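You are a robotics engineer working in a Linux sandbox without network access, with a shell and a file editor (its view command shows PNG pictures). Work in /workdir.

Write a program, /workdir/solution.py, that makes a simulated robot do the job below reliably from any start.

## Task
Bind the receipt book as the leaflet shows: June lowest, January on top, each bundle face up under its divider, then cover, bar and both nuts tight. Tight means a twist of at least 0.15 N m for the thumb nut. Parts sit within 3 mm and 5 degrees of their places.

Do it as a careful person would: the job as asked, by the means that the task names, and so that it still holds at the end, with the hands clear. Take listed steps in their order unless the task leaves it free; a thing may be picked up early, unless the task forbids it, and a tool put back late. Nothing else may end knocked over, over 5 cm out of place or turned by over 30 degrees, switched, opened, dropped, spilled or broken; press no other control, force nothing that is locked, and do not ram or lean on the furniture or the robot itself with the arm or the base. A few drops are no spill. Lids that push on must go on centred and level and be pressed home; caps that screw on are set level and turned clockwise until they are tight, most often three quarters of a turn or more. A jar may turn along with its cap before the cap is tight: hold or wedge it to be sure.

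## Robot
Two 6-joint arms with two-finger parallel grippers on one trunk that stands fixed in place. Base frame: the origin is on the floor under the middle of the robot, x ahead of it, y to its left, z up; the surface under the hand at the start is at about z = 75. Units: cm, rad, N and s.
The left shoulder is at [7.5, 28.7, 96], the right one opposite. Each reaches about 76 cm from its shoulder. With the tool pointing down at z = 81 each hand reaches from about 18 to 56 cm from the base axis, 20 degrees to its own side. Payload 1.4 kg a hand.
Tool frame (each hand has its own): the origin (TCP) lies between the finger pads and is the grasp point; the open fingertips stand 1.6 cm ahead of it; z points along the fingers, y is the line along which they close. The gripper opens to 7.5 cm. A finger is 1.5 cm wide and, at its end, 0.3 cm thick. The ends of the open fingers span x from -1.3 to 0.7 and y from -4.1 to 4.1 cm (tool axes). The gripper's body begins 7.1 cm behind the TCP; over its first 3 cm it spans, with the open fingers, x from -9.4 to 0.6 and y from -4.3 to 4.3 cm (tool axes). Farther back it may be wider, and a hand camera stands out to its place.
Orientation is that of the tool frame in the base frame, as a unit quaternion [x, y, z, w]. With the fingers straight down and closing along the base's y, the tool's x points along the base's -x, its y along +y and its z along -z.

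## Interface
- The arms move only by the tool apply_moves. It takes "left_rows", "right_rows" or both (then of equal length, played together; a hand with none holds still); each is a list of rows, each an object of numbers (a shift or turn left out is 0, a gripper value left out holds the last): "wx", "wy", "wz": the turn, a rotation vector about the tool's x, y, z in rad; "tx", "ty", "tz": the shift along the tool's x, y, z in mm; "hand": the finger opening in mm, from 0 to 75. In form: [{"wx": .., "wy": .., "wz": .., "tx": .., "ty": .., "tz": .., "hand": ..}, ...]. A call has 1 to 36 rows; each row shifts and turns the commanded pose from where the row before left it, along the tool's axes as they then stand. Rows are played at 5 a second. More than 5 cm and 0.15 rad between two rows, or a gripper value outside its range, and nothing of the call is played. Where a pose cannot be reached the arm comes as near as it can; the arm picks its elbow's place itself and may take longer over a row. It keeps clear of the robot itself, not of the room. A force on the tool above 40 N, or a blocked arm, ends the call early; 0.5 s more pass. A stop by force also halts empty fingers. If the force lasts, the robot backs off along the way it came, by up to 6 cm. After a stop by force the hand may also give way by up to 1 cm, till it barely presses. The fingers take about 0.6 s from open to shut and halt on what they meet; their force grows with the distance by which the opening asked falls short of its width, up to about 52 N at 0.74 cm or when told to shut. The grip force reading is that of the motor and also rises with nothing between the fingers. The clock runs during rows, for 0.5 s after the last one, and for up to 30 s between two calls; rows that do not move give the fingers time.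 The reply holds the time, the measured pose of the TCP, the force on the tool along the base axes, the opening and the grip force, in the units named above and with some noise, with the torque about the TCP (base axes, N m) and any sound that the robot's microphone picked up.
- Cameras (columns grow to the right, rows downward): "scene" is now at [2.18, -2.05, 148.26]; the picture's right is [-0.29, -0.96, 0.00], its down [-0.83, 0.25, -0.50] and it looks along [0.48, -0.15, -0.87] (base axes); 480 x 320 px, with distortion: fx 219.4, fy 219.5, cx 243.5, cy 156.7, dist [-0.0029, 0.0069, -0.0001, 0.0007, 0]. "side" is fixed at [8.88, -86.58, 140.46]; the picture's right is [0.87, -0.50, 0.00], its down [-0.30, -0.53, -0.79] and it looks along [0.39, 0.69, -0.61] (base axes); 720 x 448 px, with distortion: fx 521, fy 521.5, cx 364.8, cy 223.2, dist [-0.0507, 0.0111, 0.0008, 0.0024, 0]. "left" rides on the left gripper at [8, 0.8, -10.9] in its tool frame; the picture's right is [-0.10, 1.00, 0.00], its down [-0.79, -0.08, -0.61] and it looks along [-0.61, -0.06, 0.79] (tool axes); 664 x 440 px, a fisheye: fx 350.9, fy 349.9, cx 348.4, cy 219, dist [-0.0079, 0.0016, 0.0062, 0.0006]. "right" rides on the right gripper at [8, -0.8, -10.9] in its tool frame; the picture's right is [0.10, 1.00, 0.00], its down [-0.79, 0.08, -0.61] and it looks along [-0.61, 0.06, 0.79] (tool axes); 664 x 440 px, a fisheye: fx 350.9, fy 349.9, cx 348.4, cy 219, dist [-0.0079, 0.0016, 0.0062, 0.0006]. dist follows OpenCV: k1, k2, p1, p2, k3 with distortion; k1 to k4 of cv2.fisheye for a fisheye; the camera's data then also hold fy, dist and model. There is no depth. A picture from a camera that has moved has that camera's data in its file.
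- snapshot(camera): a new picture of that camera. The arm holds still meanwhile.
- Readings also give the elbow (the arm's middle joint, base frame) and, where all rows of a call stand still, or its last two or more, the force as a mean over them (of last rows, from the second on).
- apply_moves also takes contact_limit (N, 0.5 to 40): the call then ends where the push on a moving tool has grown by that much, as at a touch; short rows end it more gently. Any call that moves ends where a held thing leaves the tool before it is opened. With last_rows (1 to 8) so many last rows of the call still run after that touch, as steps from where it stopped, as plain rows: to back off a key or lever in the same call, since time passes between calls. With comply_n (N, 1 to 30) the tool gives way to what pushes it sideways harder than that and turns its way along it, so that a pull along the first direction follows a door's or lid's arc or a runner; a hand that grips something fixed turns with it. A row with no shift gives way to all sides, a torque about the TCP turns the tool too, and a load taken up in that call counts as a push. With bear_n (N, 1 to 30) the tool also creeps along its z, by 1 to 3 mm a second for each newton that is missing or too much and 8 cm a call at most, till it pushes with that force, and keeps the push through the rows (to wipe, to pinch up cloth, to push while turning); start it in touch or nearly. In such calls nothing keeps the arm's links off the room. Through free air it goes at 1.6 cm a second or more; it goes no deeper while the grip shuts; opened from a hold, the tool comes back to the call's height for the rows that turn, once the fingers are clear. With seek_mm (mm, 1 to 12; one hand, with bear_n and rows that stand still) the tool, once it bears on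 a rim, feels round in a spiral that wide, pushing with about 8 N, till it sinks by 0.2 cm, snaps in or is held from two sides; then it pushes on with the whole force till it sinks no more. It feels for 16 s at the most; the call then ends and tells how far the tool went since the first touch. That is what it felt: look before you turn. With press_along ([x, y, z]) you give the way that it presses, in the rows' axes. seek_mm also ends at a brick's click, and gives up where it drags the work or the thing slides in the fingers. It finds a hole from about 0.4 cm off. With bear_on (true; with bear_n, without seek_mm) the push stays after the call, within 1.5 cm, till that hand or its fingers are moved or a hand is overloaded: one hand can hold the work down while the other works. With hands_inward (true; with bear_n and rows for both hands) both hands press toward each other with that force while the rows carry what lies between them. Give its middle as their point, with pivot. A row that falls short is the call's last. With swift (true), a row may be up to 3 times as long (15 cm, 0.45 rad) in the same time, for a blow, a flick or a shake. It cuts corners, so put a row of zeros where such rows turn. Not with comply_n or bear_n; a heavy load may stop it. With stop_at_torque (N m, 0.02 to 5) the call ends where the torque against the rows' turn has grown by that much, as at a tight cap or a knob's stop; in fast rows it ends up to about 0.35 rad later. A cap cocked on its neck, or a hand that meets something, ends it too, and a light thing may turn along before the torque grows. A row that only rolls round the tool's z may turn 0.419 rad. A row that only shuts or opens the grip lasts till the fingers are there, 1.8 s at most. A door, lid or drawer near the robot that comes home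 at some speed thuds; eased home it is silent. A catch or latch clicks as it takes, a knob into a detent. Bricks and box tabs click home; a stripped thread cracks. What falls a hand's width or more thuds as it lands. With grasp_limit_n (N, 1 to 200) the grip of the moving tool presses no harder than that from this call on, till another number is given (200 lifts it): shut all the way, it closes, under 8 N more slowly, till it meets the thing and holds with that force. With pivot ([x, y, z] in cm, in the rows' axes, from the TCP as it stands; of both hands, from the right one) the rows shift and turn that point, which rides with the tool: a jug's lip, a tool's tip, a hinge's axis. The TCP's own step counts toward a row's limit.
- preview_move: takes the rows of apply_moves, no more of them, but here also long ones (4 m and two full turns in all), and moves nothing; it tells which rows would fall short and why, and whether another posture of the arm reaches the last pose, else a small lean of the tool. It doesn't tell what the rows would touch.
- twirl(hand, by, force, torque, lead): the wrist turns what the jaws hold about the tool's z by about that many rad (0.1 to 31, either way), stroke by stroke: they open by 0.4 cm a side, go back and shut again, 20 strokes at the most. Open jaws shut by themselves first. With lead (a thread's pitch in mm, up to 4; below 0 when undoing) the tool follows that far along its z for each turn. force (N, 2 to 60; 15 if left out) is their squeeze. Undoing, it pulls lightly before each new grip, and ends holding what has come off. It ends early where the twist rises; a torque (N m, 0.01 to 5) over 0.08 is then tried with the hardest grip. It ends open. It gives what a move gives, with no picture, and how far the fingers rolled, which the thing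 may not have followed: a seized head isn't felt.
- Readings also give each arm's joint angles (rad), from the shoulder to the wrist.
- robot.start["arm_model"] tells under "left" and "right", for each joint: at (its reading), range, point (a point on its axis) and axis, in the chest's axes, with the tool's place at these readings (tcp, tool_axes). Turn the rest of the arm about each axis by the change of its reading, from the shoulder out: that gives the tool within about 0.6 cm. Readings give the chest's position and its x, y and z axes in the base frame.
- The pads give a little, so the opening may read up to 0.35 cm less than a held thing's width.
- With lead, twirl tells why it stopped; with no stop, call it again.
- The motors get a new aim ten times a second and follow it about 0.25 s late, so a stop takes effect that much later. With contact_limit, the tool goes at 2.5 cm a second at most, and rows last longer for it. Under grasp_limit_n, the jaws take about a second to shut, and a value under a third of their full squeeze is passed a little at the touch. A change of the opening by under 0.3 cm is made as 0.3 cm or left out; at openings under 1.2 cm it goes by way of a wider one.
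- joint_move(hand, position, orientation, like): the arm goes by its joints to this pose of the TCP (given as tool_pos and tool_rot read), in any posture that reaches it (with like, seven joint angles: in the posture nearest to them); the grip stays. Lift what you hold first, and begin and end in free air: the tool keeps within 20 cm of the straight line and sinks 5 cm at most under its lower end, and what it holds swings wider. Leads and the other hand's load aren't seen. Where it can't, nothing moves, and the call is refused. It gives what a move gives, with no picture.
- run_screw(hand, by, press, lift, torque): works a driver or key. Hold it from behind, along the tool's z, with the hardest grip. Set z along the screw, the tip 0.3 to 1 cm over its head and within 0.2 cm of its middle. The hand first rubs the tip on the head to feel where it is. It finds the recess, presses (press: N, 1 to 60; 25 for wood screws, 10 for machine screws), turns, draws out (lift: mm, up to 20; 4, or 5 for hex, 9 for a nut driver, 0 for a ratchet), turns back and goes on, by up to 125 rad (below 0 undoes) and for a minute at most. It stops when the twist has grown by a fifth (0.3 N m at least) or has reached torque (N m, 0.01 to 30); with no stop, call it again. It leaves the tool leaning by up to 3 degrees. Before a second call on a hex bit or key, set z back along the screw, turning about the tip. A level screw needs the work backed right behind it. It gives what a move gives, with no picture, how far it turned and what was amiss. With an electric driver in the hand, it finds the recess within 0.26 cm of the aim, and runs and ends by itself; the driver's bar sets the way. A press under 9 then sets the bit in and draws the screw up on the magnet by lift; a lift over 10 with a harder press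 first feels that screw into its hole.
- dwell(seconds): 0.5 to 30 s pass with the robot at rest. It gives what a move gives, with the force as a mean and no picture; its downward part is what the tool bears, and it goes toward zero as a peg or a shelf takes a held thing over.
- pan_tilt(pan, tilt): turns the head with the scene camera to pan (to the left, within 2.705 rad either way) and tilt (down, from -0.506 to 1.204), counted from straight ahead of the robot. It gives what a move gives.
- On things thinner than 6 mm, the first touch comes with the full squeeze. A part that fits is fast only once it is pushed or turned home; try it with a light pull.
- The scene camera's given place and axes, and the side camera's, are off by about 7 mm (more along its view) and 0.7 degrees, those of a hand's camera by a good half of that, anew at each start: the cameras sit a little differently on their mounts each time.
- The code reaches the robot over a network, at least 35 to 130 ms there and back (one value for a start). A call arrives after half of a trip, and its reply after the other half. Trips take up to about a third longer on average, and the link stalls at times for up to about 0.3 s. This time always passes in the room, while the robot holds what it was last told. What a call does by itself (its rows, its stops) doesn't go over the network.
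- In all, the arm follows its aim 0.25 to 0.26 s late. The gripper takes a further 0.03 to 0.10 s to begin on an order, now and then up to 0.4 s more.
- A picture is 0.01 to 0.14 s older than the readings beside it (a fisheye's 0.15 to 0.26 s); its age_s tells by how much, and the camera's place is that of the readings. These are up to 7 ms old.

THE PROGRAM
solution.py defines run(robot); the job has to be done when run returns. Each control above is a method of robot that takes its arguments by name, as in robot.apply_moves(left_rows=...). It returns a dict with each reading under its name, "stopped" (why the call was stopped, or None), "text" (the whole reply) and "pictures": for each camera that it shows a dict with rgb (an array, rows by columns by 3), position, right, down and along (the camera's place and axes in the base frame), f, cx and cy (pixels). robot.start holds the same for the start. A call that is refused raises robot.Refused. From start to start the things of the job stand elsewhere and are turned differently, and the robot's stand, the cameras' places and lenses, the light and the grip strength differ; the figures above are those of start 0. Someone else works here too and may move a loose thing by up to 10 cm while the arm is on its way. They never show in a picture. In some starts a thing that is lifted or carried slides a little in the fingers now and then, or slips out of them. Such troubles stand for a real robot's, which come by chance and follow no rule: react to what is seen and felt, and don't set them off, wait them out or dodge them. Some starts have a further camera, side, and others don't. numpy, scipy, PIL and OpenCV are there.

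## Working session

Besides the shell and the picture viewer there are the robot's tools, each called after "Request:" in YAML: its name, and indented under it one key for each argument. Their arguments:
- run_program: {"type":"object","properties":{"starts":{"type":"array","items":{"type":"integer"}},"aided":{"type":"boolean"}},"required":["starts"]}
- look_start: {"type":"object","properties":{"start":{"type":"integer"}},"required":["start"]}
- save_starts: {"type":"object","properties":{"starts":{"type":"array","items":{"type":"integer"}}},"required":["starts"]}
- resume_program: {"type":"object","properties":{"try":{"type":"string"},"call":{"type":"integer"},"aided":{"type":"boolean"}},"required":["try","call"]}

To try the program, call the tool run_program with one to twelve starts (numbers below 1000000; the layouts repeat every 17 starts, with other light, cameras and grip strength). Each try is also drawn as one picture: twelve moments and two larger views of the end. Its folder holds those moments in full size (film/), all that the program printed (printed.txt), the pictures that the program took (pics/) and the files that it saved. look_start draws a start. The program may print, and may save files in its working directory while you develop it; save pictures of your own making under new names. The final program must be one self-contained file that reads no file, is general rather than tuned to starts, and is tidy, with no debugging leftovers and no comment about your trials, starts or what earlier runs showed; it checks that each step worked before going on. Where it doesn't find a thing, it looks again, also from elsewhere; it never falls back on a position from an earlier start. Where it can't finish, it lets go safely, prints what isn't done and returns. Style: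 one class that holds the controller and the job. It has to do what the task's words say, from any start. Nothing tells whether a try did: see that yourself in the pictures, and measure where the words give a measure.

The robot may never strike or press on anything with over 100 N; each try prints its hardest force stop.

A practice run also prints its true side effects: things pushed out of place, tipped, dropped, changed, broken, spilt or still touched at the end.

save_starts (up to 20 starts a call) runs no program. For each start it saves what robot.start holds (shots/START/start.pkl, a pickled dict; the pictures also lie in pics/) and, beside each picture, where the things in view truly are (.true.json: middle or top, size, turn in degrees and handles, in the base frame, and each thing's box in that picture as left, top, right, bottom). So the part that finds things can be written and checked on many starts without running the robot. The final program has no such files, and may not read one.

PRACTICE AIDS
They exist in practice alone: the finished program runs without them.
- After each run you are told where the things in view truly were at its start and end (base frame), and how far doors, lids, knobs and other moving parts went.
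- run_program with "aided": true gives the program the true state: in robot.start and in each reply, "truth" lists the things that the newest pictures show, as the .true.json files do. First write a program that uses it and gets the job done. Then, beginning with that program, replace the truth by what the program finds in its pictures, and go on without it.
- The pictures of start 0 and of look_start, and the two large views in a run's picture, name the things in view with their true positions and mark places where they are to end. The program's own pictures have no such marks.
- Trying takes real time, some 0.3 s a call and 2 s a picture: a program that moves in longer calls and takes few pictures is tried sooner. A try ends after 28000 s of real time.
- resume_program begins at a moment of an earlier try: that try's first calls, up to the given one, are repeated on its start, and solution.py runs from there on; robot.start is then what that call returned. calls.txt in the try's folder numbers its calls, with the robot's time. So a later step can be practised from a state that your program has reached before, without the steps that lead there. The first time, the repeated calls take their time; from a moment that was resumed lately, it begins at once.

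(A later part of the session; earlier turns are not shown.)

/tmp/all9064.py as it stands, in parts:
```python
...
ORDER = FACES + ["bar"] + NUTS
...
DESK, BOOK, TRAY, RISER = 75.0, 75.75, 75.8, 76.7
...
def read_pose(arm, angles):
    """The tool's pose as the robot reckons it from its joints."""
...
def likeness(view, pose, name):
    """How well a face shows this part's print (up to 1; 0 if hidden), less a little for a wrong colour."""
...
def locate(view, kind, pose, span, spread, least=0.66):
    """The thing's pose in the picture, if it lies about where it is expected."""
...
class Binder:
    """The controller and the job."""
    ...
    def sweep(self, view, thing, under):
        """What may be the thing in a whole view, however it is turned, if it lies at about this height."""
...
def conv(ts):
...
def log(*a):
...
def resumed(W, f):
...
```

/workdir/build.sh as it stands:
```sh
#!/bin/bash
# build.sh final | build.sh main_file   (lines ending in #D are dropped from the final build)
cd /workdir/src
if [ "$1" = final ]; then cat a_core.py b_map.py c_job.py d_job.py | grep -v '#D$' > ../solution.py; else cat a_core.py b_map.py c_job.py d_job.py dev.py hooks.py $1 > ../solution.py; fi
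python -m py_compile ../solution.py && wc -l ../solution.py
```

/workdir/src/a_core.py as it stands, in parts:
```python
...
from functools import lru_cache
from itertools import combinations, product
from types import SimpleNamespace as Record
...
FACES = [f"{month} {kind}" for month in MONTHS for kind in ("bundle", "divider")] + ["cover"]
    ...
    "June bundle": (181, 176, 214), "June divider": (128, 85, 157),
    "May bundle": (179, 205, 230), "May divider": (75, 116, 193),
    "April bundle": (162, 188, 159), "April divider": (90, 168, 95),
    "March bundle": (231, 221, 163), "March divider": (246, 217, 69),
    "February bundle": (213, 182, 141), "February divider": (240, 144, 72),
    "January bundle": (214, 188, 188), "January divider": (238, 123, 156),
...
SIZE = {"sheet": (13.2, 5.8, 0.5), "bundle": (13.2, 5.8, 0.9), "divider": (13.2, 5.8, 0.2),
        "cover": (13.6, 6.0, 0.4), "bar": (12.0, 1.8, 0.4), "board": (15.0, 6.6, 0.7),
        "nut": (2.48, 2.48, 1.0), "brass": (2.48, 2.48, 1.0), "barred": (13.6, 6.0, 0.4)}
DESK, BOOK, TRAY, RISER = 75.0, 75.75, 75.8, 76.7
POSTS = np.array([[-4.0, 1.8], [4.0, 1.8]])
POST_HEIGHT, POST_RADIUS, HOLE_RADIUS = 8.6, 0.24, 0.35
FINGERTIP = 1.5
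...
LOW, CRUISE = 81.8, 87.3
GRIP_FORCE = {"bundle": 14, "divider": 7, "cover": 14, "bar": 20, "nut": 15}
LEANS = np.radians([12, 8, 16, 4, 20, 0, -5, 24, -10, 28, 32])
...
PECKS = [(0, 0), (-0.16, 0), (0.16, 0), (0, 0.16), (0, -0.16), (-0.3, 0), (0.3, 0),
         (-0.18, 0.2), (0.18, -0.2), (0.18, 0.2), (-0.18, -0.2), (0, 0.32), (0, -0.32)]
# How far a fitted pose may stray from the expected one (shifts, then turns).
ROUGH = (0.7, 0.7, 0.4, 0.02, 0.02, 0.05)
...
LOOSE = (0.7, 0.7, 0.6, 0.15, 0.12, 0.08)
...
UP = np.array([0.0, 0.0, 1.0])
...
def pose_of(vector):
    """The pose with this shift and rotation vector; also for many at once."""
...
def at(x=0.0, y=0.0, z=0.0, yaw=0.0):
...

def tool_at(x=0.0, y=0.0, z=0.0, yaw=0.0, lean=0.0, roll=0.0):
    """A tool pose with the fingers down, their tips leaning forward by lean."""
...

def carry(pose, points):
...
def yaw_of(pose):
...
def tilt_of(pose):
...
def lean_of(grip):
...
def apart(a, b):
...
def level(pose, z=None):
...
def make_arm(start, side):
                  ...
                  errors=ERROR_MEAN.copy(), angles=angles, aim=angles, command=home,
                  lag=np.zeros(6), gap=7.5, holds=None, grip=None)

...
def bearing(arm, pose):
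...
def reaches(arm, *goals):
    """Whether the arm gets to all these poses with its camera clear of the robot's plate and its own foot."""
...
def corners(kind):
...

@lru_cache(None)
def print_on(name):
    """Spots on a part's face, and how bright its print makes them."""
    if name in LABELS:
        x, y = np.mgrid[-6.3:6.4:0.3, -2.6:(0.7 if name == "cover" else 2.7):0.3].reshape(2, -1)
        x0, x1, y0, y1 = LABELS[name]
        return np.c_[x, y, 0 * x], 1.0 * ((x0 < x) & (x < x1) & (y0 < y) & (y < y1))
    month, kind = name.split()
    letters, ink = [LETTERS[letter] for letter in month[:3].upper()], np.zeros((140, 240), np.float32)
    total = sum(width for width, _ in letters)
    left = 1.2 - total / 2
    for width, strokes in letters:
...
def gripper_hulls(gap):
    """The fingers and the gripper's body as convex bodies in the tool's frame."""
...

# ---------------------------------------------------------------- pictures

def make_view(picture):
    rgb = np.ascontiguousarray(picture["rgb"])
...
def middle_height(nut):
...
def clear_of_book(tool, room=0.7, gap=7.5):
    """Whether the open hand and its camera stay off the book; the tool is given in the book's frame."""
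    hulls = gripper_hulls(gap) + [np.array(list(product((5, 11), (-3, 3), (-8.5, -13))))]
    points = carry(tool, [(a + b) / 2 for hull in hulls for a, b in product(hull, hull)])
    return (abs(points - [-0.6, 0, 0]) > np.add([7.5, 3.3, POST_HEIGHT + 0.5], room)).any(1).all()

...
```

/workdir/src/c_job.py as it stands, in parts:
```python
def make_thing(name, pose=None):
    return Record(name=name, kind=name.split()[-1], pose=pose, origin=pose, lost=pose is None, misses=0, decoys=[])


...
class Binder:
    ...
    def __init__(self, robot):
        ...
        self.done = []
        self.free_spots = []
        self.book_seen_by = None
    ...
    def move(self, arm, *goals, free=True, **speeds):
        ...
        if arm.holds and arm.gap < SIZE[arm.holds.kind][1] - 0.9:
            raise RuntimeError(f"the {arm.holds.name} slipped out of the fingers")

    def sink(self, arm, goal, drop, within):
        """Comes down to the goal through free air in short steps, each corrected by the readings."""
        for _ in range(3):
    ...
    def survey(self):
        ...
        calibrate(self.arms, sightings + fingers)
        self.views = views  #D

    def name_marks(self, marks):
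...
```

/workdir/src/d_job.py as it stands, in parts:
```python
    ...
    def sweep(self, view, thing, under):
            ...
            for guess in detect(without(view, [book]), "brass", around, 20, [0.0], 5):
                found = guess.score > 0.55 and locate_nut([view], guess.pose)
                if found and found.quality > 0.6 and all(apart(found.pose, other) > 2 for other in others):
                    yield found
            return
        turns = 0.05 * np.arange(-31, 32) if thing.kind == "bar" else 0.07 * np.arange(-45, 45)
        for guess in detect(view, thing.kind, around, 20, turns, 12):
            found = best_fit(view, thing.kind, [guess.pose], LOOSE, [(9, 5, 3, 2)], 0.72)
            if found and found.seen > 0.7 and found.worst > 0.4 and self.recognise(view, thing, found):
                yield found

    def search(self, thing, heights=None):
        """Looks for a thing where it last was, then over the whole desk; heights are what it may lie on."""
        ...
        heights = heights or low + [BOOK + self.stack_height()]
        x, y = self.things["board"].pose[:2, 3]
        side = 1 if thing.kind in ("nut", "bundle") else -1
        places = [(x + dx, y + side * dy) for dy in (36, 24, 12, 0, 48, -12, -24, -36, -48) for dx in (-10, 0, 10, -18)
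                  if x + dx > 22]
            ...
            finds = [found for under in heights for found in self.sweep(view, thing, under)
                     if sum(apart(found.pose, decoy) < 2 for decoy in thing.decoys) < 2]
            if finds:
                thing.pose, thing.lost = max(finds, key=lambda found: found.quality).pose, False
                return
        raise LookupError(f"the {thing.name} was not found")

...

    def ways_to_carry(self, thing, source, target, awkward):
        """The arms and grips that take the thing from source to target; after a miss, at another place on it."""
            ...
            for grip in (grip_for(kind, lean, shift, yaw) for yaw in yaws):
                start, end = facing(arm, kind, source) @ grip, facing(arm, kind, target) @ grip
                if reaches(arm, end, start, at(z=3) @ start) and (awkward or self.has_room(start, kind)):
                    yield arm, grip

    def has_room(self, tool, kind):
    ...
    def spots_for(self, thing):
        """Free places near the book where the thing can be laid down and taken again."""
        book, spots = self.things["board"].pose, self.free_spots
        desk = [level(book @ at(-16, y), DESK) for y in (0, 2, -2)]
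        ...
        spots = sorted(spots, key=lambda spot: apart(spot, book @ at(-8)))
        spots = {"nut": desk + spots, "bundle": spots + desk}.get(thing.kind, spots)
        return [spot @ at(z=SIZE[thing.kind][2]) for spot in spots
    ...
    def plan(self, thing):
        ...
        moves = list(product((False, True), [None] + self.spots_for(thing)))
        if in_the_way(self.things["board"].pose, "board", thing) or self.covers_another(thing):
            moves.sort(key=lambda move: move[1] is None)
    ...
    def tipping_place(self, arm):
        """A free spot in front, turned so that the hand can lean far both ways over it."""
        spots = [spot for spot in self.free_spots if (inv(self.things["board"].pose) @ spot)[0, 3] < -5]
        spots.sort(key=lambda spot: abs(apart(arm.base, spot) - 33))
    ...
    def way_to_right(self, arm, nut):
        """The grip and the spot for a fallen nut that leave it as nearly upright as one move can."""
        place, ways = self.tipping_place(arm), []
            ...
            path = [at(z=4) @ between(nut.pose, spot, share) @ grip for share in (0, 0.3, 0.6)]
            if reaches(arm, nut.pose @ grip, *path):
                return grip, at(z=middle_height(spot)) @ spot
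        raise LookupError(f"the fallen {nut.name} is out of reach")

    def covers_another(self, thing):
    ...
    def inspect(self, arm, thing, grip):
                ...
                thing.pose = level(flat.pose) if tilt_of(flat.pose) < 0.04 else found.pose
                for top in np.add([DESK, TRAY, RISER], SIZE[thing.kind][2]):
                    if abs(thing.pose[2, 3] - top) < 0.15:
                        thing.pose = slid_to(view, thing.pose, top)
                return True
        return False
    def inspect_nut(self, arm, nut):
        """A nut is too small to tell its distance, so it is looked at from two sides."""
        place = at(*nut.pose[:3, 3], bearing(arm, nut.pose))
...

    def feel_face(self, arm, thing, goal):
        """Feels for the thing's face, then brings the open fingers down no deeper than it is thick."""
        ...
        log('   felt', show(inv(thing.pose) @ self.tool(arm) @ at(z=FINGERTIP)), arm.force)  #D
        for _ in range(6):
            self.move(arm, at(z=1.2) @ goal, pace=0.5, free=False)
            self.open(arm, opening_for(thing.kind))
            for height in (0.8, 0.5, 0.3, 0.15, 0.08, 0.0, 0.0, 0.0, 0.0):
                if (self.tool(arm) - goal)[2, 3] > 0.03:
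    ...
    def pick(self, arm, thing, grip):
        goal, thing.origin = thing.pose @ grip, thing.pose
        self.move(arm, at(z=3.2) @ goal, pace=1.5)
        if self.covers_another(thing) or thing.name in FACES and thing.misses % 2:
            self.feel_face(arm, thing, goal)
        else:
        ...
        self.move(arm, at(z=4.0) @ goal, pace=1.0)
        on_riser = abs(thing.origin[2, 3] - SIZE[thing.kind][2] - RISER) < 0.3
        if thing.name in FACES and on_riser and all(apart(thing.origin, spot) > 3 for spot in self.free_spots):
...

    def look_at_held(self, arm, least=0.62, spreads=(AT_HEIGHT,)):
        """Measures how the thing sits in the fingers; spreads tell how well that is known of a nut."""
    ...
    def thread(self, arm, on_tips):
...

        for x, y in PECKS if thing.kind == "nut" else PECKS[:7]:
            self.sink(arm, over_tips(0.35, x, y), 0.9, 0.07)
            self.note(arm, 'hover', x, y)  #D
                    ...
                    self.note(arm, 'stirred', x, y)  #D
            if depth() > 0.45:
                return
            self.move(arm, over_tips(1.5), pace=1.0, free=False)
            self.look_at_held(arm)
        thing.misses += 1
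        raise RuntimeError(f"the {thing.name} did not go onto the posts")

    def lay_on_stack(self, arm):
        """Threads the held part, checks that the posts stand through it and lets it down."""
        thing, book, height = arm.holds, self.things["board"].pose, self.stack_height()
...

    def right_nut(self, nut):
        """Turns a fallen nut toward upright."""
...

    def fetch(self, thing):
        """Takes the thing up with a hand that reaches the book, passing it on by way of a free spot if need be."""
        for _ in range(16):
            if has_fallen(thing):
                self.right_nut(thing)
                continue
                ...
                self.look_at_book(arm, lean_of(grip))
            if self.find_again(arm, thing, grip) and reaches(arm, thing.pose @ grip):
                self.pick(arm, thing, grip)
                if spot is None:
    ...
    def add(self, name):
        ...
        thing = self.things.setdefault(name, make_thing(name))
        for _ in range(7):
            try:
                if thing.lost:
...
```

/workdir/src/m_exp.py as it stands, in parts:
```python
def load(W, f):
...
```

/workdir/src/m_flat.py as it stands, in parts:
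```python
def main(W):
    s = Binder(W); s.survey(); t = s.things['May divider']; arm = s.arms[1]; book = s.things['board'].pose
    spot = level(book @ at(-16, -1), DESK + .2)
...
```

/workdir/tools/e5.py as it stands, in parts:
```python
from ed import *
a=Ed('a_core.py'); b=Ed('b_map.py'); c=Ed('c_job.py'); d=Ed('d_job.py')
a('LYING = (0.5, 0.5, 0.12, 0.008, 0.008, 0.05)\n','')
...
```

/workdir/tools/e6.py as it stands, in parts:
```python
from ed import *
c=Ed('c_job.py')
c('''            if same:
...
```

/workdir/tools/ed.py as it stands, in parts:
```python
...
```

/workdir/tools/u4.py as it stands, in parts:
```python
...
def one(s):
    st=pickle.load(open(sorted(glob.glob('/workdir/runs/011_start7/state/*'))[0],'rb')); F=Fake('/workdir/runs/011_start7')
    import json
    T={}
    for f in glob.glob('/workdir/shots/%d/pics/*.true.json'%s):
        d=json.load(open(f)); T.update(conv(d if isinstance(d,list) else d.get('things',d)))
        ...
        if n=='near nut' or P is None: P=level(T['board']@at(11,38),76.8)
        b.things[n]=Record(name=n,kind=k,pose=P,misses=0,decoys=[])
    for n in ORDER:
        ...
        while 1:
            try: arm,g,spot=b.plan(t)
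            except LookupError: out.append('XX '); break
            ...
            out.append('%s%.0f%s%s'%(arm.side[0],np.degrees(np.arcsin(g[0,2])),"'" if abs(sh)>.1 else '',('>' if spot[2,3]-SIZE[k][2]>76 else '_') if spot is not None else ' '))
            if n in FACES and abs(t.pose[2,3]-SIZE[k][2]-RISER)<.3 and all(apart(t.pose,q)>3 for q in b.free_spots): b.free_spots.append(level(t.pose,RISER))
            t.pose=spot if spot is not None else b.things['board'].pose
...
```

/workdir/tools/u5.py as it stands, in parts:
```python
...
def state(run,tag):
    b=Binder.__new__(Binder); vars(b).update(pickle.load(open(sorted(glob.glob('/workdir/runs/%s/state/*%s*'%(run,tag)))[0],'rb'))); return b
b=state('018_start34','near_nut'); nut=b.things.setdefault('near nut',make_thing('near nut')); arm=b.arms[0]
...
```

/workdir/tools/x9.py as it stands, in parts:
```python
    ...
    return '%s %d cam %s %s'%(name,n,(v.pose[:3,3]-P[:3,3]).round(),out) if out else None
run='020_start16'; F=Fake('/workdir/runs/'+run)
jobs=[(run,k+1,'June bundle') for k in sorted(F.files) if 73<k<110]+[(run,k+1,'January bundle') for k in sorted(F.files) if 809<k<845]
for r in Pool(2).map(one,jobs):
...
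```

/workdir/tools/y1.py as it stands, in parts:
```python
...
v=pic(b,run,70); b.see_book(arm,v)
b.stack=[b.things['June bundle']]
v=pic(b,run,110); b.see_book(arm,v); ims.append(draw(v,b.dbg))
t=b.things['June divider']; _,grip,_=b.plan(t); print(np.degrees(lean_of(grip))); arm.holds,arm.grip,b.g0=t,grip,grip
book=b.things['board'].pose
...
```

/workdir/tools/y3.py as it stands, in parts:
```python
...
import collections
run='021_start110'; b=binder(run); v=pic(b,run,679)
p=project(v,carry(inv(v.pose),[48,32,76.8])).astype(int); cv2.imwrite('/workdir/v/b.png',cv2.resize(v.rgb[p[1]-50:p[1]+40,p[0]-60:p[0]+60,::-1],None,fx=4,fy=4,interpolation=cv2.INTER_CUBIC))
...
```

```bash
cd /workdir/tools && cat > e20.py <<'E'
from ed import Ed
a=Ed('a_core.py')
a('from itertools import combinations, product','from itertools import combinations, product, takewhile')
a('"divider": 7,','"divider": 10,')
a.span('PECKS = ','# How far a fitted','''PECKS = [(0, 0), (-0.16, 0), (0.18, 0), (-0.3, 0), (-0.05, 0.16), (-0.05, -0.16), (0, 0), (-0.16, 0), (0.32, 0),
         (-0.22, 0.2), (0.18, -0.2), (0.18, 0.2), (-0.22, -0.2), (0, 0.32), (0, -0.32)]
''')
a('lag=np.zeros(6), gap=7.5,','lag=np.zeros(6), trim=np.array([-0.04, 0.0]), gap=7.5,')
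a('''

# ---------------------------------------------------------------- pictures''','''

@lru_cache(None)
def hand_points(gap):
    """Points of the hand and its camera in the tool's frame, closely set on their undersides."""
    hulls = gripper_hulls(gap) + [np.array(list(product((5, 11), (-3, 3), (-8.5, -13))))]
    undersides = [*product(range(-7, 1), range(-5, 6), [-6.2]), *product(range(5, 12), range(-3, 4), [-8.5])]
    return np.unique([(a + b) / 2 for hull in hulls for a, b in product(hull, hull)] + undersides, axis=0)


# ---------------------------------------------------------------- pictures''')
a('''    hulls = gripper_hulls(gap) + [np.array(list(product((5, 11), (-3, 3), (-8.5, -13))))]
    points = carry(tool, [(a + b) / 2 for hull in hulls for a, b in product(hull, hull)])
''','''    points = carry(tool, hand_points(gap))
''')
b=Ed('b_map.py')
b('''    return Record(name=name, kind=name.split()[-1], pose=pose, origin=pose, lost=pose is None, misses=0, decoys=[])''',
'''    return Record(name=name, kind=name.split()[-1], pose=pose, origin=pose, lost=pose is None,
                  misses=0, pecks=0, decoys=[])''')
c=Ed('c_job.py')
c('self.free_spots = []','self.risers = []')
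c('''slipped out of the fingers")
''','''slipped out of the fingers")
        if free and norm(arm.force) > 10 and norm((self.tool(arm) - goals[-1])[:3, 3]) > 0.9:
            raise RuntimeError(f"the {arm.side} hand met something")
''')
c('''        self.views = views  #D
''','''        self.risers = [level(thing.pose, RISER) for thing in self.things.values() if thing.name in FACES]
        self.views = views  #D
''')
d=Ed('d_job.py')
d('''                found = guess.score > 0.55 and locate_nut([view], guess.pose)
                if found and found.quality > 0.6 and all(apart(found.pose, other) > 2 for other in others):
                    yield found
            return
''','''                if guess.score > 0.55 and all(apart(guess.pose, other) > 2 for other in others):
                    found = locate_nut([view], guess.pose) or Record(pose=guess.pose, quality=0.45)
                    if found.quality + guess.score / 2 > 0.88:
                        yield Record(pose=found.pose, quality=found.quality + guess.score / 2)
            return
''')
d('''            found = best_fit(view, thing.kind, [guess.pose], LOOSE, [(9, 5, 3, 2)], 0.72)
''','''            poses = [sloped.pose for roll in (0, 0.3, -0.3, 0.55, -0.55)
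                     for sloped in detect(view, thing.kind, guess.pose @ rolled(roll), 2, 0.06 * np.arange(-2, 3), 1)]
            found = best_fit(view, thing.kind, poses, LOOSE, [(9, 5, 3, 2)], 0.72)
''')
a('''def tool_at(''','''def rolled(angle):
    return pose_of([0, 0, 0, angle, 0, 0])


def tool_at(''')
d('''        x, y = self.things["board"].pose[:2, 3]
        side =''','''        x, y = self.things["board"].pose[:2, 3]
        leaflet = x + 19
        side =''')
d('''                     if sum(apart(found.pose, decoy) < 2 for decoy in thing.decoys) < 2]
            if finds:
                thing.pose, thing.lost = max(finds, key=lambda found: found.quality).pose, False
                return
''','''                     if found.pose[0, 3] < leaflet and sum(apart(found.pose, d) < 2 for d in thing.decoys) < 2]
            for found in sorted(finds, key=lambda found: -found.quality):
                thing.pose = found.pose
                if thing.kind != "nut" or found.quality > 1.25 or self.inspect_nut(view.arm, thing):
                    thing.lost = False
                    return
                thing.decoys.append(found.pose)
''')
d('''                start, end = facing(arm, kind, source) @ grip, facing(arm, kind, target) @ grip
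                if reaches(arm, end, start, at(z=3) @ start) and (awkward or self.has_room(start, kind)):
                    yield arm, grip
''','''                start, end = self.grasp_pose(thing, facing(arm, kind, source), grip), facing(arm, kind, target) @ grip
                if self.gets_round(thing, start) and reaches(arm, end, start, at(z=3) @ start):
                    if awkward or self.has_room(start, kind):
                        yield arm, grip
''')
d('''    def ways_to_carry(''','''    def ground(self, points, thing):
        """For each point, how high the book, the trays and all parts but this thing stand there."""
        book = self.things["board"].pose
        tops = [(book @ at(-0.6), SIZE["board"]), (book @ at(-0.5, z=self.stack_height()), (14.6, 6.0))]
        tops += [(book @ at(x, y, POST_HEIGHT + 1.2), (2, 2)) for x, y in POSTS]
        tops += [top for riser in self.risers for top in ((riser, (10, 3.6)), (level(riser, TRAY), (17, 8.8)))]
        tops += [(t.pose, SIZE[t.kind]) for t in self.things.values() if not (t is thing or t.lost or t in self.stack)]
        heights = np.full(len(points), DESK)
        for pose, size in tops:
            inside = (2 * abs(carry(inv(level(pose)), points)[:, :2]) < size[:2]).all(1)
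            heights[inside] = np.maximum(heights[inside], pose[2, 3])
        return heights

    def grasp_pose(self, thing, pose, grip):
        """The tool's pose for this grip; on a sloping part it is rolled so that both fingers get near the ground."""
        slope, half = np.arcsin(pose[2, 1]), SIZE[thing.kind][1] / 2
        if thing.kind == "nut" or abs(slope) < 0.04:
            return pose @ grip
        tracks = [(0, side * (half + out), FINGERTIP) for side in (-1, 1) for out in (0.2, 1.0)]
        rise = np.diff(self.ground(carry(pose @ grip, tracks), thing).reshape(2, 2).max(1))[0] * grip[1, 1]
        low_edge = at(y=-half * np.sign(slope))
        return pose @ low_edge @ rolled(np.clip(rise / half / 2 - slope, -0.13, 0.13)) @ inv(low_edge) @ grip

    def gets_round(self, thing, tool):
        """Whether the open hand gets deep enough in this pose to take the thing, without meeting anything else."""
        points = carry(tool, hand_points(opening_for(thing.kind)))
        spare = 0.55 if thing.kind in ("bundle", "nut") else 1.0
        return (points[:, 2] + spare > self.ground(points, thing)).all()

    def ways_to_carry(''')
d('''self.things["board"].pose, self.free_spots''','''self.things["board"].pose, self.risers''')
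d('''{"nut": desk + spots, "bundle": spots + desk}.get(thing.kind, spots)''','''desk + spots if thing.kind == "nut" else spots + desk''')
d('''        if in_the_way(self.things["board"].pose, "board", thing) or self.covers_another(thing):''',
'''        by_the_book = in_the_way(self.things["board"].pose, "board", thing)
        if by_the_book or tilt_of(thing.pose) > 0.1 or self.covers_another(thing):''')
d('''[spot for spot in self.free_spots if (inv''','''[spot for spot in self.risers if (inv''')
d('''        """The grip and the spot for a fallen nut that leave it as nearly upright as one move can."""''','''        """The grip and the spot, if any, for a fallen nut that leave it as nearly upright as one move can."""''')
d('''            if reaches(arm, nut.pose @ grip, *path):
                return grip, at(z=middle_height(spot)) @ spot
        raise LookupError(f"the fallen {nut.name} is out of reach")
''','''            if self.gets_round(nut, nut.pose @ grip) and reaches(arm, nut.pose @ grip, *path):
                return grip, at(z=middle_height(spot)) @ spot
        return None

    def way_to_slide(self, thing):
        """The arm and the tool's path that slide a thing to the free desk before the book, or else up its slope."""
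        book, (length, _, thickness) = self.things["board"].pose, SIZE[thing.kind]
        x, y, z = (thing.pose - book)[:3, 3]
        if abs(y) < 10:
            back, down = min(0, -17.5 - x), DESK + thickness - thing.pose[2, 3]
            path = [*np.linspace((0, 0, 0), (back, 0, 0), 9), (back, -0.35 * y, down / 2), (back, -0.7 * y, down)]
        else:
            downhill = thing.pose[:2, 2] + [0.01, 0]
            path = np.linspace((0, 0), -3.2 * downhill / norm(downhill), 3)
        top = at(z=1.2 * np.sin(tilt_of(thing.pose)) + 0.6 * abs(thing.pose[2, 2]) if thing.kind == "nut" else 0)
        ways = []
        for roll, share, lean, arm in product((0, 0.3, 0.55), (0, 0.25, -0.25), (0.1, -0.2, 0.4), self.arms):
            spot = carry(top @ thing.pose, [share * length, 0, 0])
            touch = tool_at(*spot, lean=lean, roll=roll * np.sign(y)) @ at(z=-FINGERTIP)
            tools = takewhile(lambda tool: self.gets_round(thing, tool, 0.0), [at(*step) @ touch for step in path])
            ways.append((arm, list(takewhile(lambda tool: reaches(arm, tool, at(z=-0.7) @ tool), tools))))
            if len(ways[-1][1]) == len(path):
                break
        arm, tools = max(ways, key=lambda way: len(way[1]))
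        posts = carry(inv(thing.pose) @ book, np.c_[POSTS, [z, z]])
        if len(tools) < 2 or (2 * abs(posts) < (length, SIZE[thing.kind][1], 1.6)).all(1).any():
            raise LookupError(f"the {thing.name} is out of reach")
        return arm, tools
''')
d('''    def gets_round(self, thing, tool):
        """Whether the open hand gets deep enough in this pose to take the thing, without meeting anything else."""
        points = carry(tool, hand_points(opening_for(thing.kind)))''','''    def gets_at(self, thing, tool, shut=False):
        """Whether the hand gets far enough down toward this pose to work on the thing, without meeting another."""
        points = carry(tool, hand_points(0.0 if shut else opening_for(thing.kind)))''')
d('self.gets_round(thing, tool, 0.0)','self.gets_at(thing, tool, shut=True)')
d('self.gets_round(nut,','self.gets_at(nut,')
d('self.gets_round(thing, start)','self.gets_at(thing, start)')
d('''                for top in np.add([DESK, TRAY, RISER], SIZE[thing.kind][2]):
                    if abs(thing.pose[2, 3] - top) < 0.15:
                        thing.pose = slid_to(view, thing.pose, top)
''','''                for gap in carry(thing.pose, corners(thing.kind))[:, 2].min() - np.array([DESK, TRAY, RISER]):
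                    if abs(gap) < (0.15 if tilt_of(thing.pose) < 0.04 else 0.38):
                        thing.pose = slid_to(view, thing.pose, thing.pose[2, 3] - gap)
''')
d.span('''        """A nut is too small to tell''','''    def feel_face''','''        """A nut is too small to tell its distance, so it is looked at from two sides; in glare, from two others."""
        place = at(*nut.pose[:3, 3], bearing(arm, nut.pose))
        lean = np.clip((apart(arm.base, place) - 36) / 45, 0, 0.5)
        for yaws in ((-0.3, 0.3), (0.6, 1.2), (-0.6, -1.2)):
            views = [self.look_from(arm, place @ tool_at(yaw=yaw, lean=lean) @ at(z=-6)) for yaw in yaws]
            found = locate_nut(views, place)
            self.dbg = found  #D
            if found:
                nut.pose = facing(arm, "nut", found.pose)
                return True
        return False

''')
d('''        goal, thing.origin = thing.pose @ grip, thing.pose
        self.move(arm, at(z=3.2) @ goal, pace=1.5)
        if self.covers_another(thing) or thing.name in FACES and thing.misses % 2:
''','''        goal, thing.origin = self.grasp_pose(thing, thing.pose, grip), thing.pose
        under = thing.pose[2, 3] - SIZE[thing.kind][2]
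        raised = thing.name in FACES and tilt_of(thing.pose) < 0.04 and under > RISER - 0.3
        if raised and under < RISER + 0.3 and all(apart(thing.pose, riser) > 7 for riser in self.risers):
            self.risers.append(level(thing.pose, RISER))
        self.move(arm, at(z=3.2) @ goal, pace=1.5)
        if raised and (self.covers_another(thing) or thing.misses % 2):
''')
d.span('''        on_riser = abs(thing.origin''','''    def look_at_held''','\n')
d('''        for x, y in PECKS if thing.kind == "nut" else PECKS[:7]:
''','''        for _ in range(6):
            peck = np.array(PECKS[thing.pecks % len(PECKS)])
            (x, y), thing.pecks = arm.trim + peck, thing.pecks + 1
''')
d('''            if depth() > 0.45:
                return
            self.move(arm, over_tips(1.5), pace=1.0, free=False)
            self.look_at_held(arm)
''','''            if depth() > 0.45:
                arm.trim, thing.pecks = arm.trim + peck / 3, 0
                return
            self.move(arm, over_tips(1.5), pace=1.0, free=False)
            self.look_at_held(arm)
            # A part that the posts have pushed askew between the pads would soon spring out.
            if abs(arm.grip[2, 1]) > 0.06:
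                break
''')
d.span('''    def right_nut(self, nut):''','''    def fetch''','''    def is_stuck(self, thing):
        """Whether the fingers can't get round the thing where it lies, or have missed it there twice running."""
        missed = thing.misses % 3 == 2 and tilt_of(thing.pose) > 0.04
        return missed or not any(self.ways_to_carry(thing, thing.pose, thing.pose, awkward=True))

    def slide(self, thing):
        """Draws a thing to a better place with the shut fingers pressed lightly on its top."""
        arm, tools = self.way_to_slide(thing)
        log('== slide', thing.name, arm.side, len(tools), 'from', (inv(self.things['board'].pose) @ thing.pose)[:3, 3], tools[0][:3, 2], (tools[-1] - tools[0])[:3, 3])  #D
        self.make_room(arm)
        self.open(arm, 0.0)
        self.travel(arm, at(z=3.0) @ tools[0])
        self.sink(arm, at(z=1.0) @ tools[0], 1.2, 0.3)
        self.move(arm, tools[0], pace=0.4, free=False)
        self.move(arm, tools[0], free=False, push=-4 * UP)
        self.move(arm, *tools, pace=0.6, free=False, push=-4 * UP)
        log('   slid', (self.tool(arm) - tools[0])[:3, 3], arm.force)  #D
        thing.pose, thing.misses = at(*(self.tool(arm) - tools[0])[:3, 3]) @ thing.pose, 0
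        self.book_seen_by = None
        self.move(arm, at(z=4.0) @ self.tool(arm), pace=1.0, free=False)

    def set_free(self, thing):
        """Turns a fallen nut toward upright, or slides a thing that the fingers can't get round."""
        arm = self.arm_near(thing.pose)
        if self.find_again(arm, thing, grip_for(thing.kind, 0.1, yaw=-yaw_of(thing.pose))):
            way = has_fallen(thing) and self.way_to_right(arm, thing)
            if way:
                grip, spot = way
                log('== right', arm.side, 'lean %.0f' % np.degrees(lean_of(grip)), (thing.pose @ grip)[2, :3], 'to tilt %.0f' % np.degrees(tilt_of(spot)))  #D
                self.pick(arm, thing, grip)
                self.put_down(arm, spot)
            elif has_fallen(thing) or self.is_stuck(thing):
                self.slide(thing)

''')
d('''            if has_fallen(thing):
                self.right_nut(thing)''','''            if has_fallen(thing) or self.is_stuck(thing):
                self.set_free(thing)''')
d('''            if self.find_again(arm, thing, grip) and reaches(arm, thing.pose @ grip):
''','''            in_place = self.find_again(arm, thing, grip)
            tool = self.grasp_pose(thing, thing.pose, grip)
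            if in_place and self.gets_at(thing, tool) and reaches(arm, tool):
''')
d('''        for _ in range(7):
            try:''','''        for _ in range(9):
            try:''')
E
cp -r ../src ../bak/src_ctx8_0; sed -i 's/Pool(4)/Pool(2)/' u4.py; python u4.py > /tmp/u4_old.txt; python e20.py && python - <<'E'
s=open('u4.py').read()
s=s.replace("b.things[n]=Record(name=n,kind=k,pose=P,misses=0,decoys=[])","b.things[n]=make_thing(n,P)\n    b.risers=[level(b.things[n].pose,RISER) for n in FACES]")
s='\n'.join(l for l in s.split('\n') if 'free_spots' not in l).replace("try: arm,g,spot=b.plan(t)","try: arm,g,spot=b.plan(t); assert not b.is_stuck(t)")
open('u4.py','w').write(s)
E
python u4.py > /tmp/u4_new.txt; diff <(sed 's/ [0-9]*s$//' /tmp/u4_old.txt) <(sed 's/ [0-9]*s$//' /tmp/u4_new.txt); awk '{printf "%s ",$NF}' /tmp/u4_old.txt /tmp/u4_new.txt
```

```text
4s 3s 1s 4s 3s 1s 1s 1s 3s 2s 2s 5s 4s 2s 4s 3s 1s 2s 1s 3s 2s 2s Traceback (most recent call last):
  File "/workdir/tools/e20.py", line 27, in <module>
    b('''    return Record(name=name, kind=name.split()[-1], pose=pose, origin=pose, lost=pose is None, misses=0, decoys=[])''',
    ~^^^^^^^^^^^^^^^^^^^^^^^^^^^^^^^^^^^^^^^^^^^^^^^^^^^^^^^^^^^^^^^^^^^^^^^^^^^^^^^^^^^^^^^^^^^^^^^^^^^^^^^^^^^^^^^^^^^^^^^^^^^
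    '''    return Record(name=name, kind=name.split()[-1], pose=pose, origin=pose, lost=pose is None,
    ^^^^^^^^^^^^^^^^^^^^^^^^^^^^^^^^^^^^^^^^^^^^^^^^^^^^^^^^^^^^^^^^^^^^^^^^^^^^^^^^^^^^^^^^^^^^^^^^^
                      misses=0, pecks=0, decoys=[])''')
                      ^^^^^^^^^^^^^^^^^^^^^^^^^^^^^^^^^
  File "/workdir/tools/ed.py", line 4, in __call__
    assert s.s.count(a)==1,(s.s.count(a),a); s.s=s.s.replace(a,b); open(s.f,'w').write(s.s)
           ^^^^^^^^^^^^^^^
AssertionError: (0, '    return Record(name=name, kind=name.split()[-1], pose=pose, origin=pose, lost=pose is None, misses=0, decoys=[])')
```

```bash
cd /workdir/tools && grep -l "def make_thing" ../src/*.py && cp ../bak/src_ctx8_0/*.py ../src/ && sed -i "s/b=Ed('b_map.py')/b=Ed('c_job.py')/" e20.py && python e20.py && python - <<'E'
s=open('u4.py').read()
s=s.replace("b.things[n]=Record(name=n,kind=k,pose=P,misses=0,decoys=[])","b.things[n]=make_thing(n,P)\n    b.risers=[level(b.things[n].pose,RISER) for n in FACES]")
s='\n'.join(l for l in s.split('\n') if 'free_spots' not in l).replace("try: arm,g,spot=b.plan(t)","try: arm,g,spot=b.plan(t); assert not b.is_stuck(t)")
open('u4.py','w').write(s)
E
python u4.py > /tmp/u4_new.txt; diff <(sed 's/ [0-9]*s$//' /tmp/u4_old.txt) <(sed 's/ [0-9]*s$//' /tmp/u4_new.txt); awk '{printf "%s ",$NF}' /tmp/u4_old.txt /tmp/u4_new.txt
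```

```text
../src/c_job.py
4s 3s 1s 4s 3s 1s 1s 1s 3s 2s 2s 6s 5s 2s 5s 4s 2s 2s 1s 3s 2s 2s 
```

```bash
cd /workdir/tools && cat > y4.py <<'E'
from fr import *
import time
from multiprocessing import Pool
G['LOG']=sys.stdout; G['W']=Record(n=0,t=0,truth={},rec=[(0,0,{})])
def one(a):
    run,n,name=a
    if run[:3]=='021': b=binder(run); v=pic(b,run,n)
    else:
        v=view_at(run,n); b=resumed(None,sorted(glob.glob('/workdir/runs/%s/state/*'%run))[0])
    b.stack=[b.things.setdefault(k,make_thing(k)) for k in ORDER[:ORDER.index(name)]]; t=b.things.setdefault(name,make_thing(name)); t0=time.time()
    out=['%s t%.0f q%.2f'%((inv(b.things['board'].pose)@f.pose)[:3,3].round(1),np.degrees(tilt_of(f.pose)),f.quality) for under in ([TRAY] if t.kind=='nut' else [DESK+.3,RISER,RISER+1.2])+[BOOK+b.stack_height()] for f in b.sweep(v,t,under)]
    return '%s %d %s %.0fs n=%d %s'%(run,n,name,time.time()-t0,len(out),sorted(out,key=lambda s:s[-4:])[::-1][:2])
F=Fake('/workdir/runs/020_start16'); ks=sorted(F.files)
jobs=[('021_start107',n,'March bundle') for n in (315,318,326,329)]+[('021_start110',679,'far nut')]+[('020_start16',k+1,'January bundle') for k in ks if 809<k<835]+[('020_start16',k+1,'June bundle') for k in ks if 109<k<125]
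for r in Pool(2).map(one,jobs): print(r)
E
python y4.py
cat > u6.py <<'E'
from ev import *
import time,json
from multiprocessing import Pool
CASES=[('June bundle',-3,6.1,76.7,0),('May divider',-6,-6.4,75.6,-8),('April bundle',-4,7.1,76.4,8),('March divider',-4,-7.4,76.3,-21),('January bundle',1,8.5,76.9,18),('cover',1,-6.0,75.8,8),('May bundle',3,6.3,76.35,9),('bar',-2,-6.6,75.4,0),('bar',0,-4.5,75.4,0),('February bundle',-10,8.9,76.85,20),('April divider',3,-24.8,76.5,-11),('far nut',2,4.7,76,0),('far nut',2,7,76,0),('June divider',0,-4.6,76.2,22),('March bundle',4,24.9,78.05,-22)]
def one(s):
    F=Fake('/workdir/runs/011_start7'); T={}; out=[]
    for f in glob.glob('/workdir/shots/%d/pics/*.true.json'%s):
        d=json.load(open(f)); T.update(conv(d if isinstance(d,list) else d.get('things',d)))
    for name,x,y,z,r in CASES:
        b=Binder(F); t0=time.time()
        for n in ['board']+FACES: b.things[n]=make_thing(n,T[n] if n in T else level(T['board']@at(4,-38),77))
        b.risers=[level(b.things[n].pose,RISER) for n in FACES]; b.stack=[b.things.setdefault(k,make_thing(k,T['board'])) for k in ORDER[:ORDER.index(name)]]
        for t in b.stack: t.pose=T['board']
        t=b.things[name]=make_thing(name,level(T['board']@at(x,y),z)@rolled(np.radians(r))); o=''
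        try:
            for _ in range(3):
                if not b.is_stuck(t): break
                arm,tools=b.way_to_slide(t); o+='D%s%d/%.0f '%(arm.side[0],len(tools),np.degrees(tools[0][1,2])); t.pose=at(*(tools[-1]-tools[0])[:3,3])@t.pose
                if len(tools)==11: t.pose=level(t.pose)
            arm,g,spot=b.plan(t); o+='%s%.0f r%.0f%s'%(arm.side[0],np.degrees(lean_of(g)),np.degrees(b.grasp_pose(t,t.pose,g)[2,1]),'>' if spot is not None else '')
        except LookupError: o+='XX'
        out.append('%s(%.0fs)'%(o,time.time()-t0))
    return '%2d '%s+' | '.join(out)
for r in Pool(2).map(one,(0,2,7,8,13,16)): print(r)
E
python u6.py
```

```text
021_start107 315 March bundle 9s n=0 []
021_start107 318 March bundle 10s n=0 []
021_start107 326 March bundle 10s n=2 ['[ 3.5 25.   2.4] t27 q0.88', '[ 3.6 25.   2.3] t26 q0.86']
021_start107 329 March bundle 10s n=0 []
021_start110 679 far nut 8s n=2 ['[ 7.5 28.7  1.3] t0 q0.97', '[6.1 5.1 8.5] t137 q0.95']
020_start16 814 January bundle 9s n=0 []
020_start16 817 January bundle 9s n=0 []
020_start16 820 January bundle 9s n=0 []
020_start16 823 January bundle 10s n=3 ['[-9.  15.2  1.8] t12 q0.95', '[-8.9 15.3  1.6] t11 q0.94']
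020_start16 826 January bundle 10s n=0 []
020_start16 830 January bundle 9s n=0 []
020_start16 834 January bundle 9s n=0 []
020_start16 115 June bundle 9s n=2 ['[-9.6 15.4  2.3] t24 q0.94', '[-9.6 15.4  2.4] t24 q0.93']
020_start16 118 June bundle 9s n=1 ['[-9.5 15.4  2.1] t23 q0.90']
020_start16 121 June bundle 9s n=6 ['[-9.5 15.5  2.2] t24 q0.98', '[-9.5 15.5  2.2] t24 q0.97']
020_start16 124 June bundle 9s n=2 ['[-9.7 15.4  2.3] t23 q0.97', '[-9.6 15.4  2.1] t23 q0.90']
 0 Dl11/-17 r12 r0(0s) | Dr11/0 r12 r0(0s) | Dl11/-17 r12 r0(0s) | Dr11/0 r12 r0(0s) | Dr11/0 r12 r0(0s) | Dr11/0 r12 r0(0s) | Dl11/-17 r12 r0(0s) | Dr11/0 r12 r0(0s) | Dr11/17 r12 r0(0s) | r24 r17>(1s) | Dr3/0 r12 r-9>(1s) | Dl11/-30 r20 r0(0s) | l32 r0>(1s) | r12 r16>(2s) | Dl3/0 l12 r-17>(1s)
 2 Dr11/-17 r8 r0(0s) | Dr11/0 r-10 r0>(1s) | Dr11/-17 r8 r0(0s) | Dr11/0 r-10 r0>(1s) | Dl11/0 r8 r0(0s) | Dr11/0 r-10 r0>(1s) | Dr11/-17 r8 r0(0s) | Dr11/0 r4 r0(1s) | Dr11/17 r4 r0(1s) | l24 r17(3s) | Dr3/0 r12 r-9>(0s) | r-5 r0>(1s) | r-5 r0(0s) | r12 r16>(1s) | Dl3/0 l12 r-17>(0s)
 7 Dr11/-17 r8 r0(0s) | Dl11/0 r4 r0(1s) | Dr11/-17 l8 r0(0s) | Dr11/0 r4 r0(1s) | Dl11/0 l8 r0(0s) | Dl11/0 r-10 r0>(1s) | Dl11/-17 r8 r0(0s) | Dl11/0 r4 r0(1s) | Dr11/17 r4 r0(1s) | r-5 r-17>(2s) | Dr3/0 r12 r-9>(0s) | r4 r0>(1s) | r-10 r0(0s) | r12 r16(2s) | Dl3/0 l12 r-17>(0s)
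 8 Dl11/-17 l8 r0(0s) | Dl11/0 l4 r0(1s) | Dl11/-17 l8 r0(0s) | Dr11/0 l4 r0(1s) | Dl11/0 l8 r0(0s) | Dl11/0 l4 r0(1s) | Dl11/-17 l8 r0(0s) | Dl11/0 r-10 r0>(1s) | Dr11/17 r-10 r0>(1s) | r-10 r-17>(2s) | Dr3/0 r12 r-9>(0s) | l32 r0(2s) | l-10 r0(0s) | r12 r16(2s) | Dl3/0 l12 r-17>(0s)
13 Dl11/-17 r8 r0(0s) | Dr11/0 r8 r0(0s) | Dl11/-17 r8 r0(0s) | Dr11/0 r8 r0(0s) | Dl11/0 r8 r0(0s) | Dr11/0 r8 r0(0s) | Dl11/-17 r8 r0(0s) | Dr11/0 r12 r0(0s) | Dr11/17 r12 r0(0s) | l24 r17>(2s) | Dr3/0 r12 r-9>(0s) | l28 r0>(2s) | l-10 r0>(1s) | r16 r16>(1s) | Dl3/0 l16 r-17>(0s)
16 Dl11/-17 l8 r0(0s) | Dl11/0 l8 r0(0s) | Dl11/-17 l8 r0(0s) | Dl11/0 l8 r0(0s) | Dl11/0 l8 r0(0s) | Dr11/0 l8 r0(0s) | Dl11/-17 l8 r0(0s) | Dl11/0 l8 r0(0s) | Dr11/17 l8 r0(0s) | l24 r17>(1s) | Dr3/0 r12 r-9>(0s) | l32 r0>(1s) | l-5 r0>(1s) | r16 r16>(1s) | Dl3/0 l12 r-17>(0s)
```

```bash
cd /workdir/tools && cat > y5.py <<'E'
from fr import *
run='020_start16'; ims=[]; b=resumed(None,sorted(glob.glob('/workdir/runs/%s/state/*'%run))[0])
for n in (814,817,823,826):
    v=view_at(run,n); fs=[locate(v,'bundle',level(b.things['board'].pose@at(1,8.5,yaw=-.14),76.95)@rolled(r),2,LOOSE,.3) for r in (.3,-.3)]
    print(n,[(round(f.quality,2),round(f.seen,2),round(f.worst,2),round(likeness(v,f.pose,'January bundle'),2)) for f in fs if f]); ims.append(cv2.resize(draw(v,fs[:1]),None,fx=.75,fy=.75))
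sheet(ims,2,'b.png')
E
python y5.py | sed 's/np.float64//g'
```

```text
814 [((0.87), (0.89), (0.38), (0.87)), ((0.46), (0.78), (0.08), (-0.22))]
817 [((0.83), (0.77), (0.28), (0.86)), ((0.38), (0.83), (0.0), (0.48))]
823 [((0.69), (0.61), (0.0), (0.65)), ((0.4), (0.62), (0.17), (-0.46))]
826 [((0.66), (0.96), (0.08), (0.77)), ((0.44), (0.93), (0.16), (0.05))]
```

View /workdir/v/b.png

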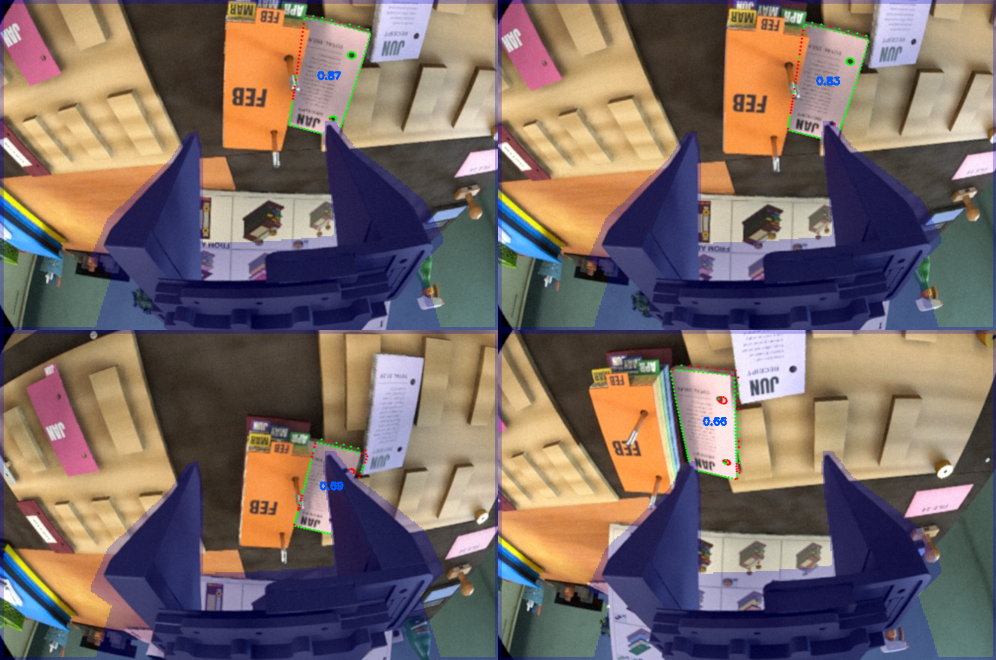

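```bash
cd /workdir/tools && python - <<'E'
from ed import Ed
d=Ed('d_job.py')
d.span('''        for guess in detect(view, thing.kind, around, 20, turns, 12):''','''    def search''','''        nearby = np.add.outer([0] if thing.kind == "bar" else [0, np.pi], 0.08 * np.arange(-2, 3)).ravel()
        for guess in detect(view, thing.kind, around, 20, turns, 12):
            poses = [sloped.pose for roll in (0, 0.3, -0.3, 0.55, -0.55)
                     for sloped in detect(view, thing.kind, guess.pose @ rolled(roll), 2.5, nearby, 1)]
            found = best_fit(view, thing.kind, poses, LOOSE, [(9, 5, 3, 2)], 0.72)
            if found and found.seen > 0.7 and self.recognise(view, thing, found):
                if found.worst > 0.4 or thing.name in FACES and likeness(view, found.pose, thing.name) > 0.65:
                    yield found

''')
s=open('y4.py').read().replace("for k in ORDER[:ORDER.index(name)]]","for k in ORDER[1:ORDER.index(name)]]").replace("+[('020_start16',k+1,'June bundle') for k in ks if 109<k<125]","")
open('y4.py','w').write(s)
E
python y4.py
```

```text
021_start107 315 March bundle 13s n=0 []
021_start107 318 March bundle 13s n=0 []
021_start107 326 March bundle 13s n=3 ['[ 3.5 25.   2.4] t27 q0.88', '[ 3.5 25.   2.4] t27 q0.86']
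021_start107 329 March bundle 13s n=0 []
021_start110 679 far nut 7s n=2 ['[ 7.5 28.7  1.3] t0 q0.97', '[7.4 4.1 7.6] t137 q0.95']
020_start16 814 January bundle 13s n=2 ['[1.  8.3 1. ] t19 q0.86', '[1.2 8.5 0.7] t19 q0.86']
020_start16 817 January bundle 13s n=2 ['[0.9 8.3 1.1] t19 q0.84', '[1.2 8.5 0.7] t18 q0.76']
020_start16 820 January bundle 13s n=0 []
020_start16 823 January bundle 13s n=0 []
020_start16 826 January bundle 13s n=0 []
020_start16 830 January bundle 13s n=0 []
020_start16 834 January bundle 13s n=0 []
```

```bash
cd /workdir/tools && python - <<'E'
from ed import Ed
d=Ed('d_job.py')
d('''        places = [(x + dx, y + side * dy) for dy in (36, 24, 12, 0, 48, -12, -24, -36, -48) for dx in (-10, 0, 10, -18)
                  if x + dx > 22]''','''        places = [(x + dx, y + side * dy) for dy in (36, 26, 16, 7, 0, 48, -7, -16, -26, -36, -48)
                  for dx in (-10, 0, 10, -18) if x + dx > 22]''')
d('''at(z=5.0) @ thing.pose @ grip, shift)''','''at(z=5.0) @ level(thing.pose) @ grip, shift)''')
m=Ed('m_drop.py')
m('''n = int(rng.integers(2, len(rows) - 1)); rows = rows[:n + 2]''','''n = int(rng.integers(2, len(rows) - 1))
        P = s.cmd0; near = []; off = s.tool(arm) @ inv(read_pose(arm, arm.angles))
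        for i, r in enumerate(rows[:-2]):
            P = P @ pose_of([r.get(a, 0) / 10 for a in ('tx', 'ty', 'tz')] + [r.get(a, 0) for a in ('wx', 'wy', 'wz')])
            if 3 < abs((inv(s.things['board'].pose) @ off @ P)[1, 3]) < 11.5 and i > 1: near.append(i + 1)
        if near and rng.random() < .55: n = int(rng.choice(near))
        rows = rows[:n + 2]''')
m('''(0.3 if n in FACES[:-1] else 0.6)''','''(0.3 if n in FACES[:-1] else 0.7)''')
m('W.t > 1500','W.t > 1900')
E
cd .. && ./build.sh final && python tools/lint.py | head -3 && ./build.sh m_drop.py
```

```text
1534 ../solution.py
undefined []
unused ['run', '_', '__init__']
unused fields []
1709 ../solution.py
```

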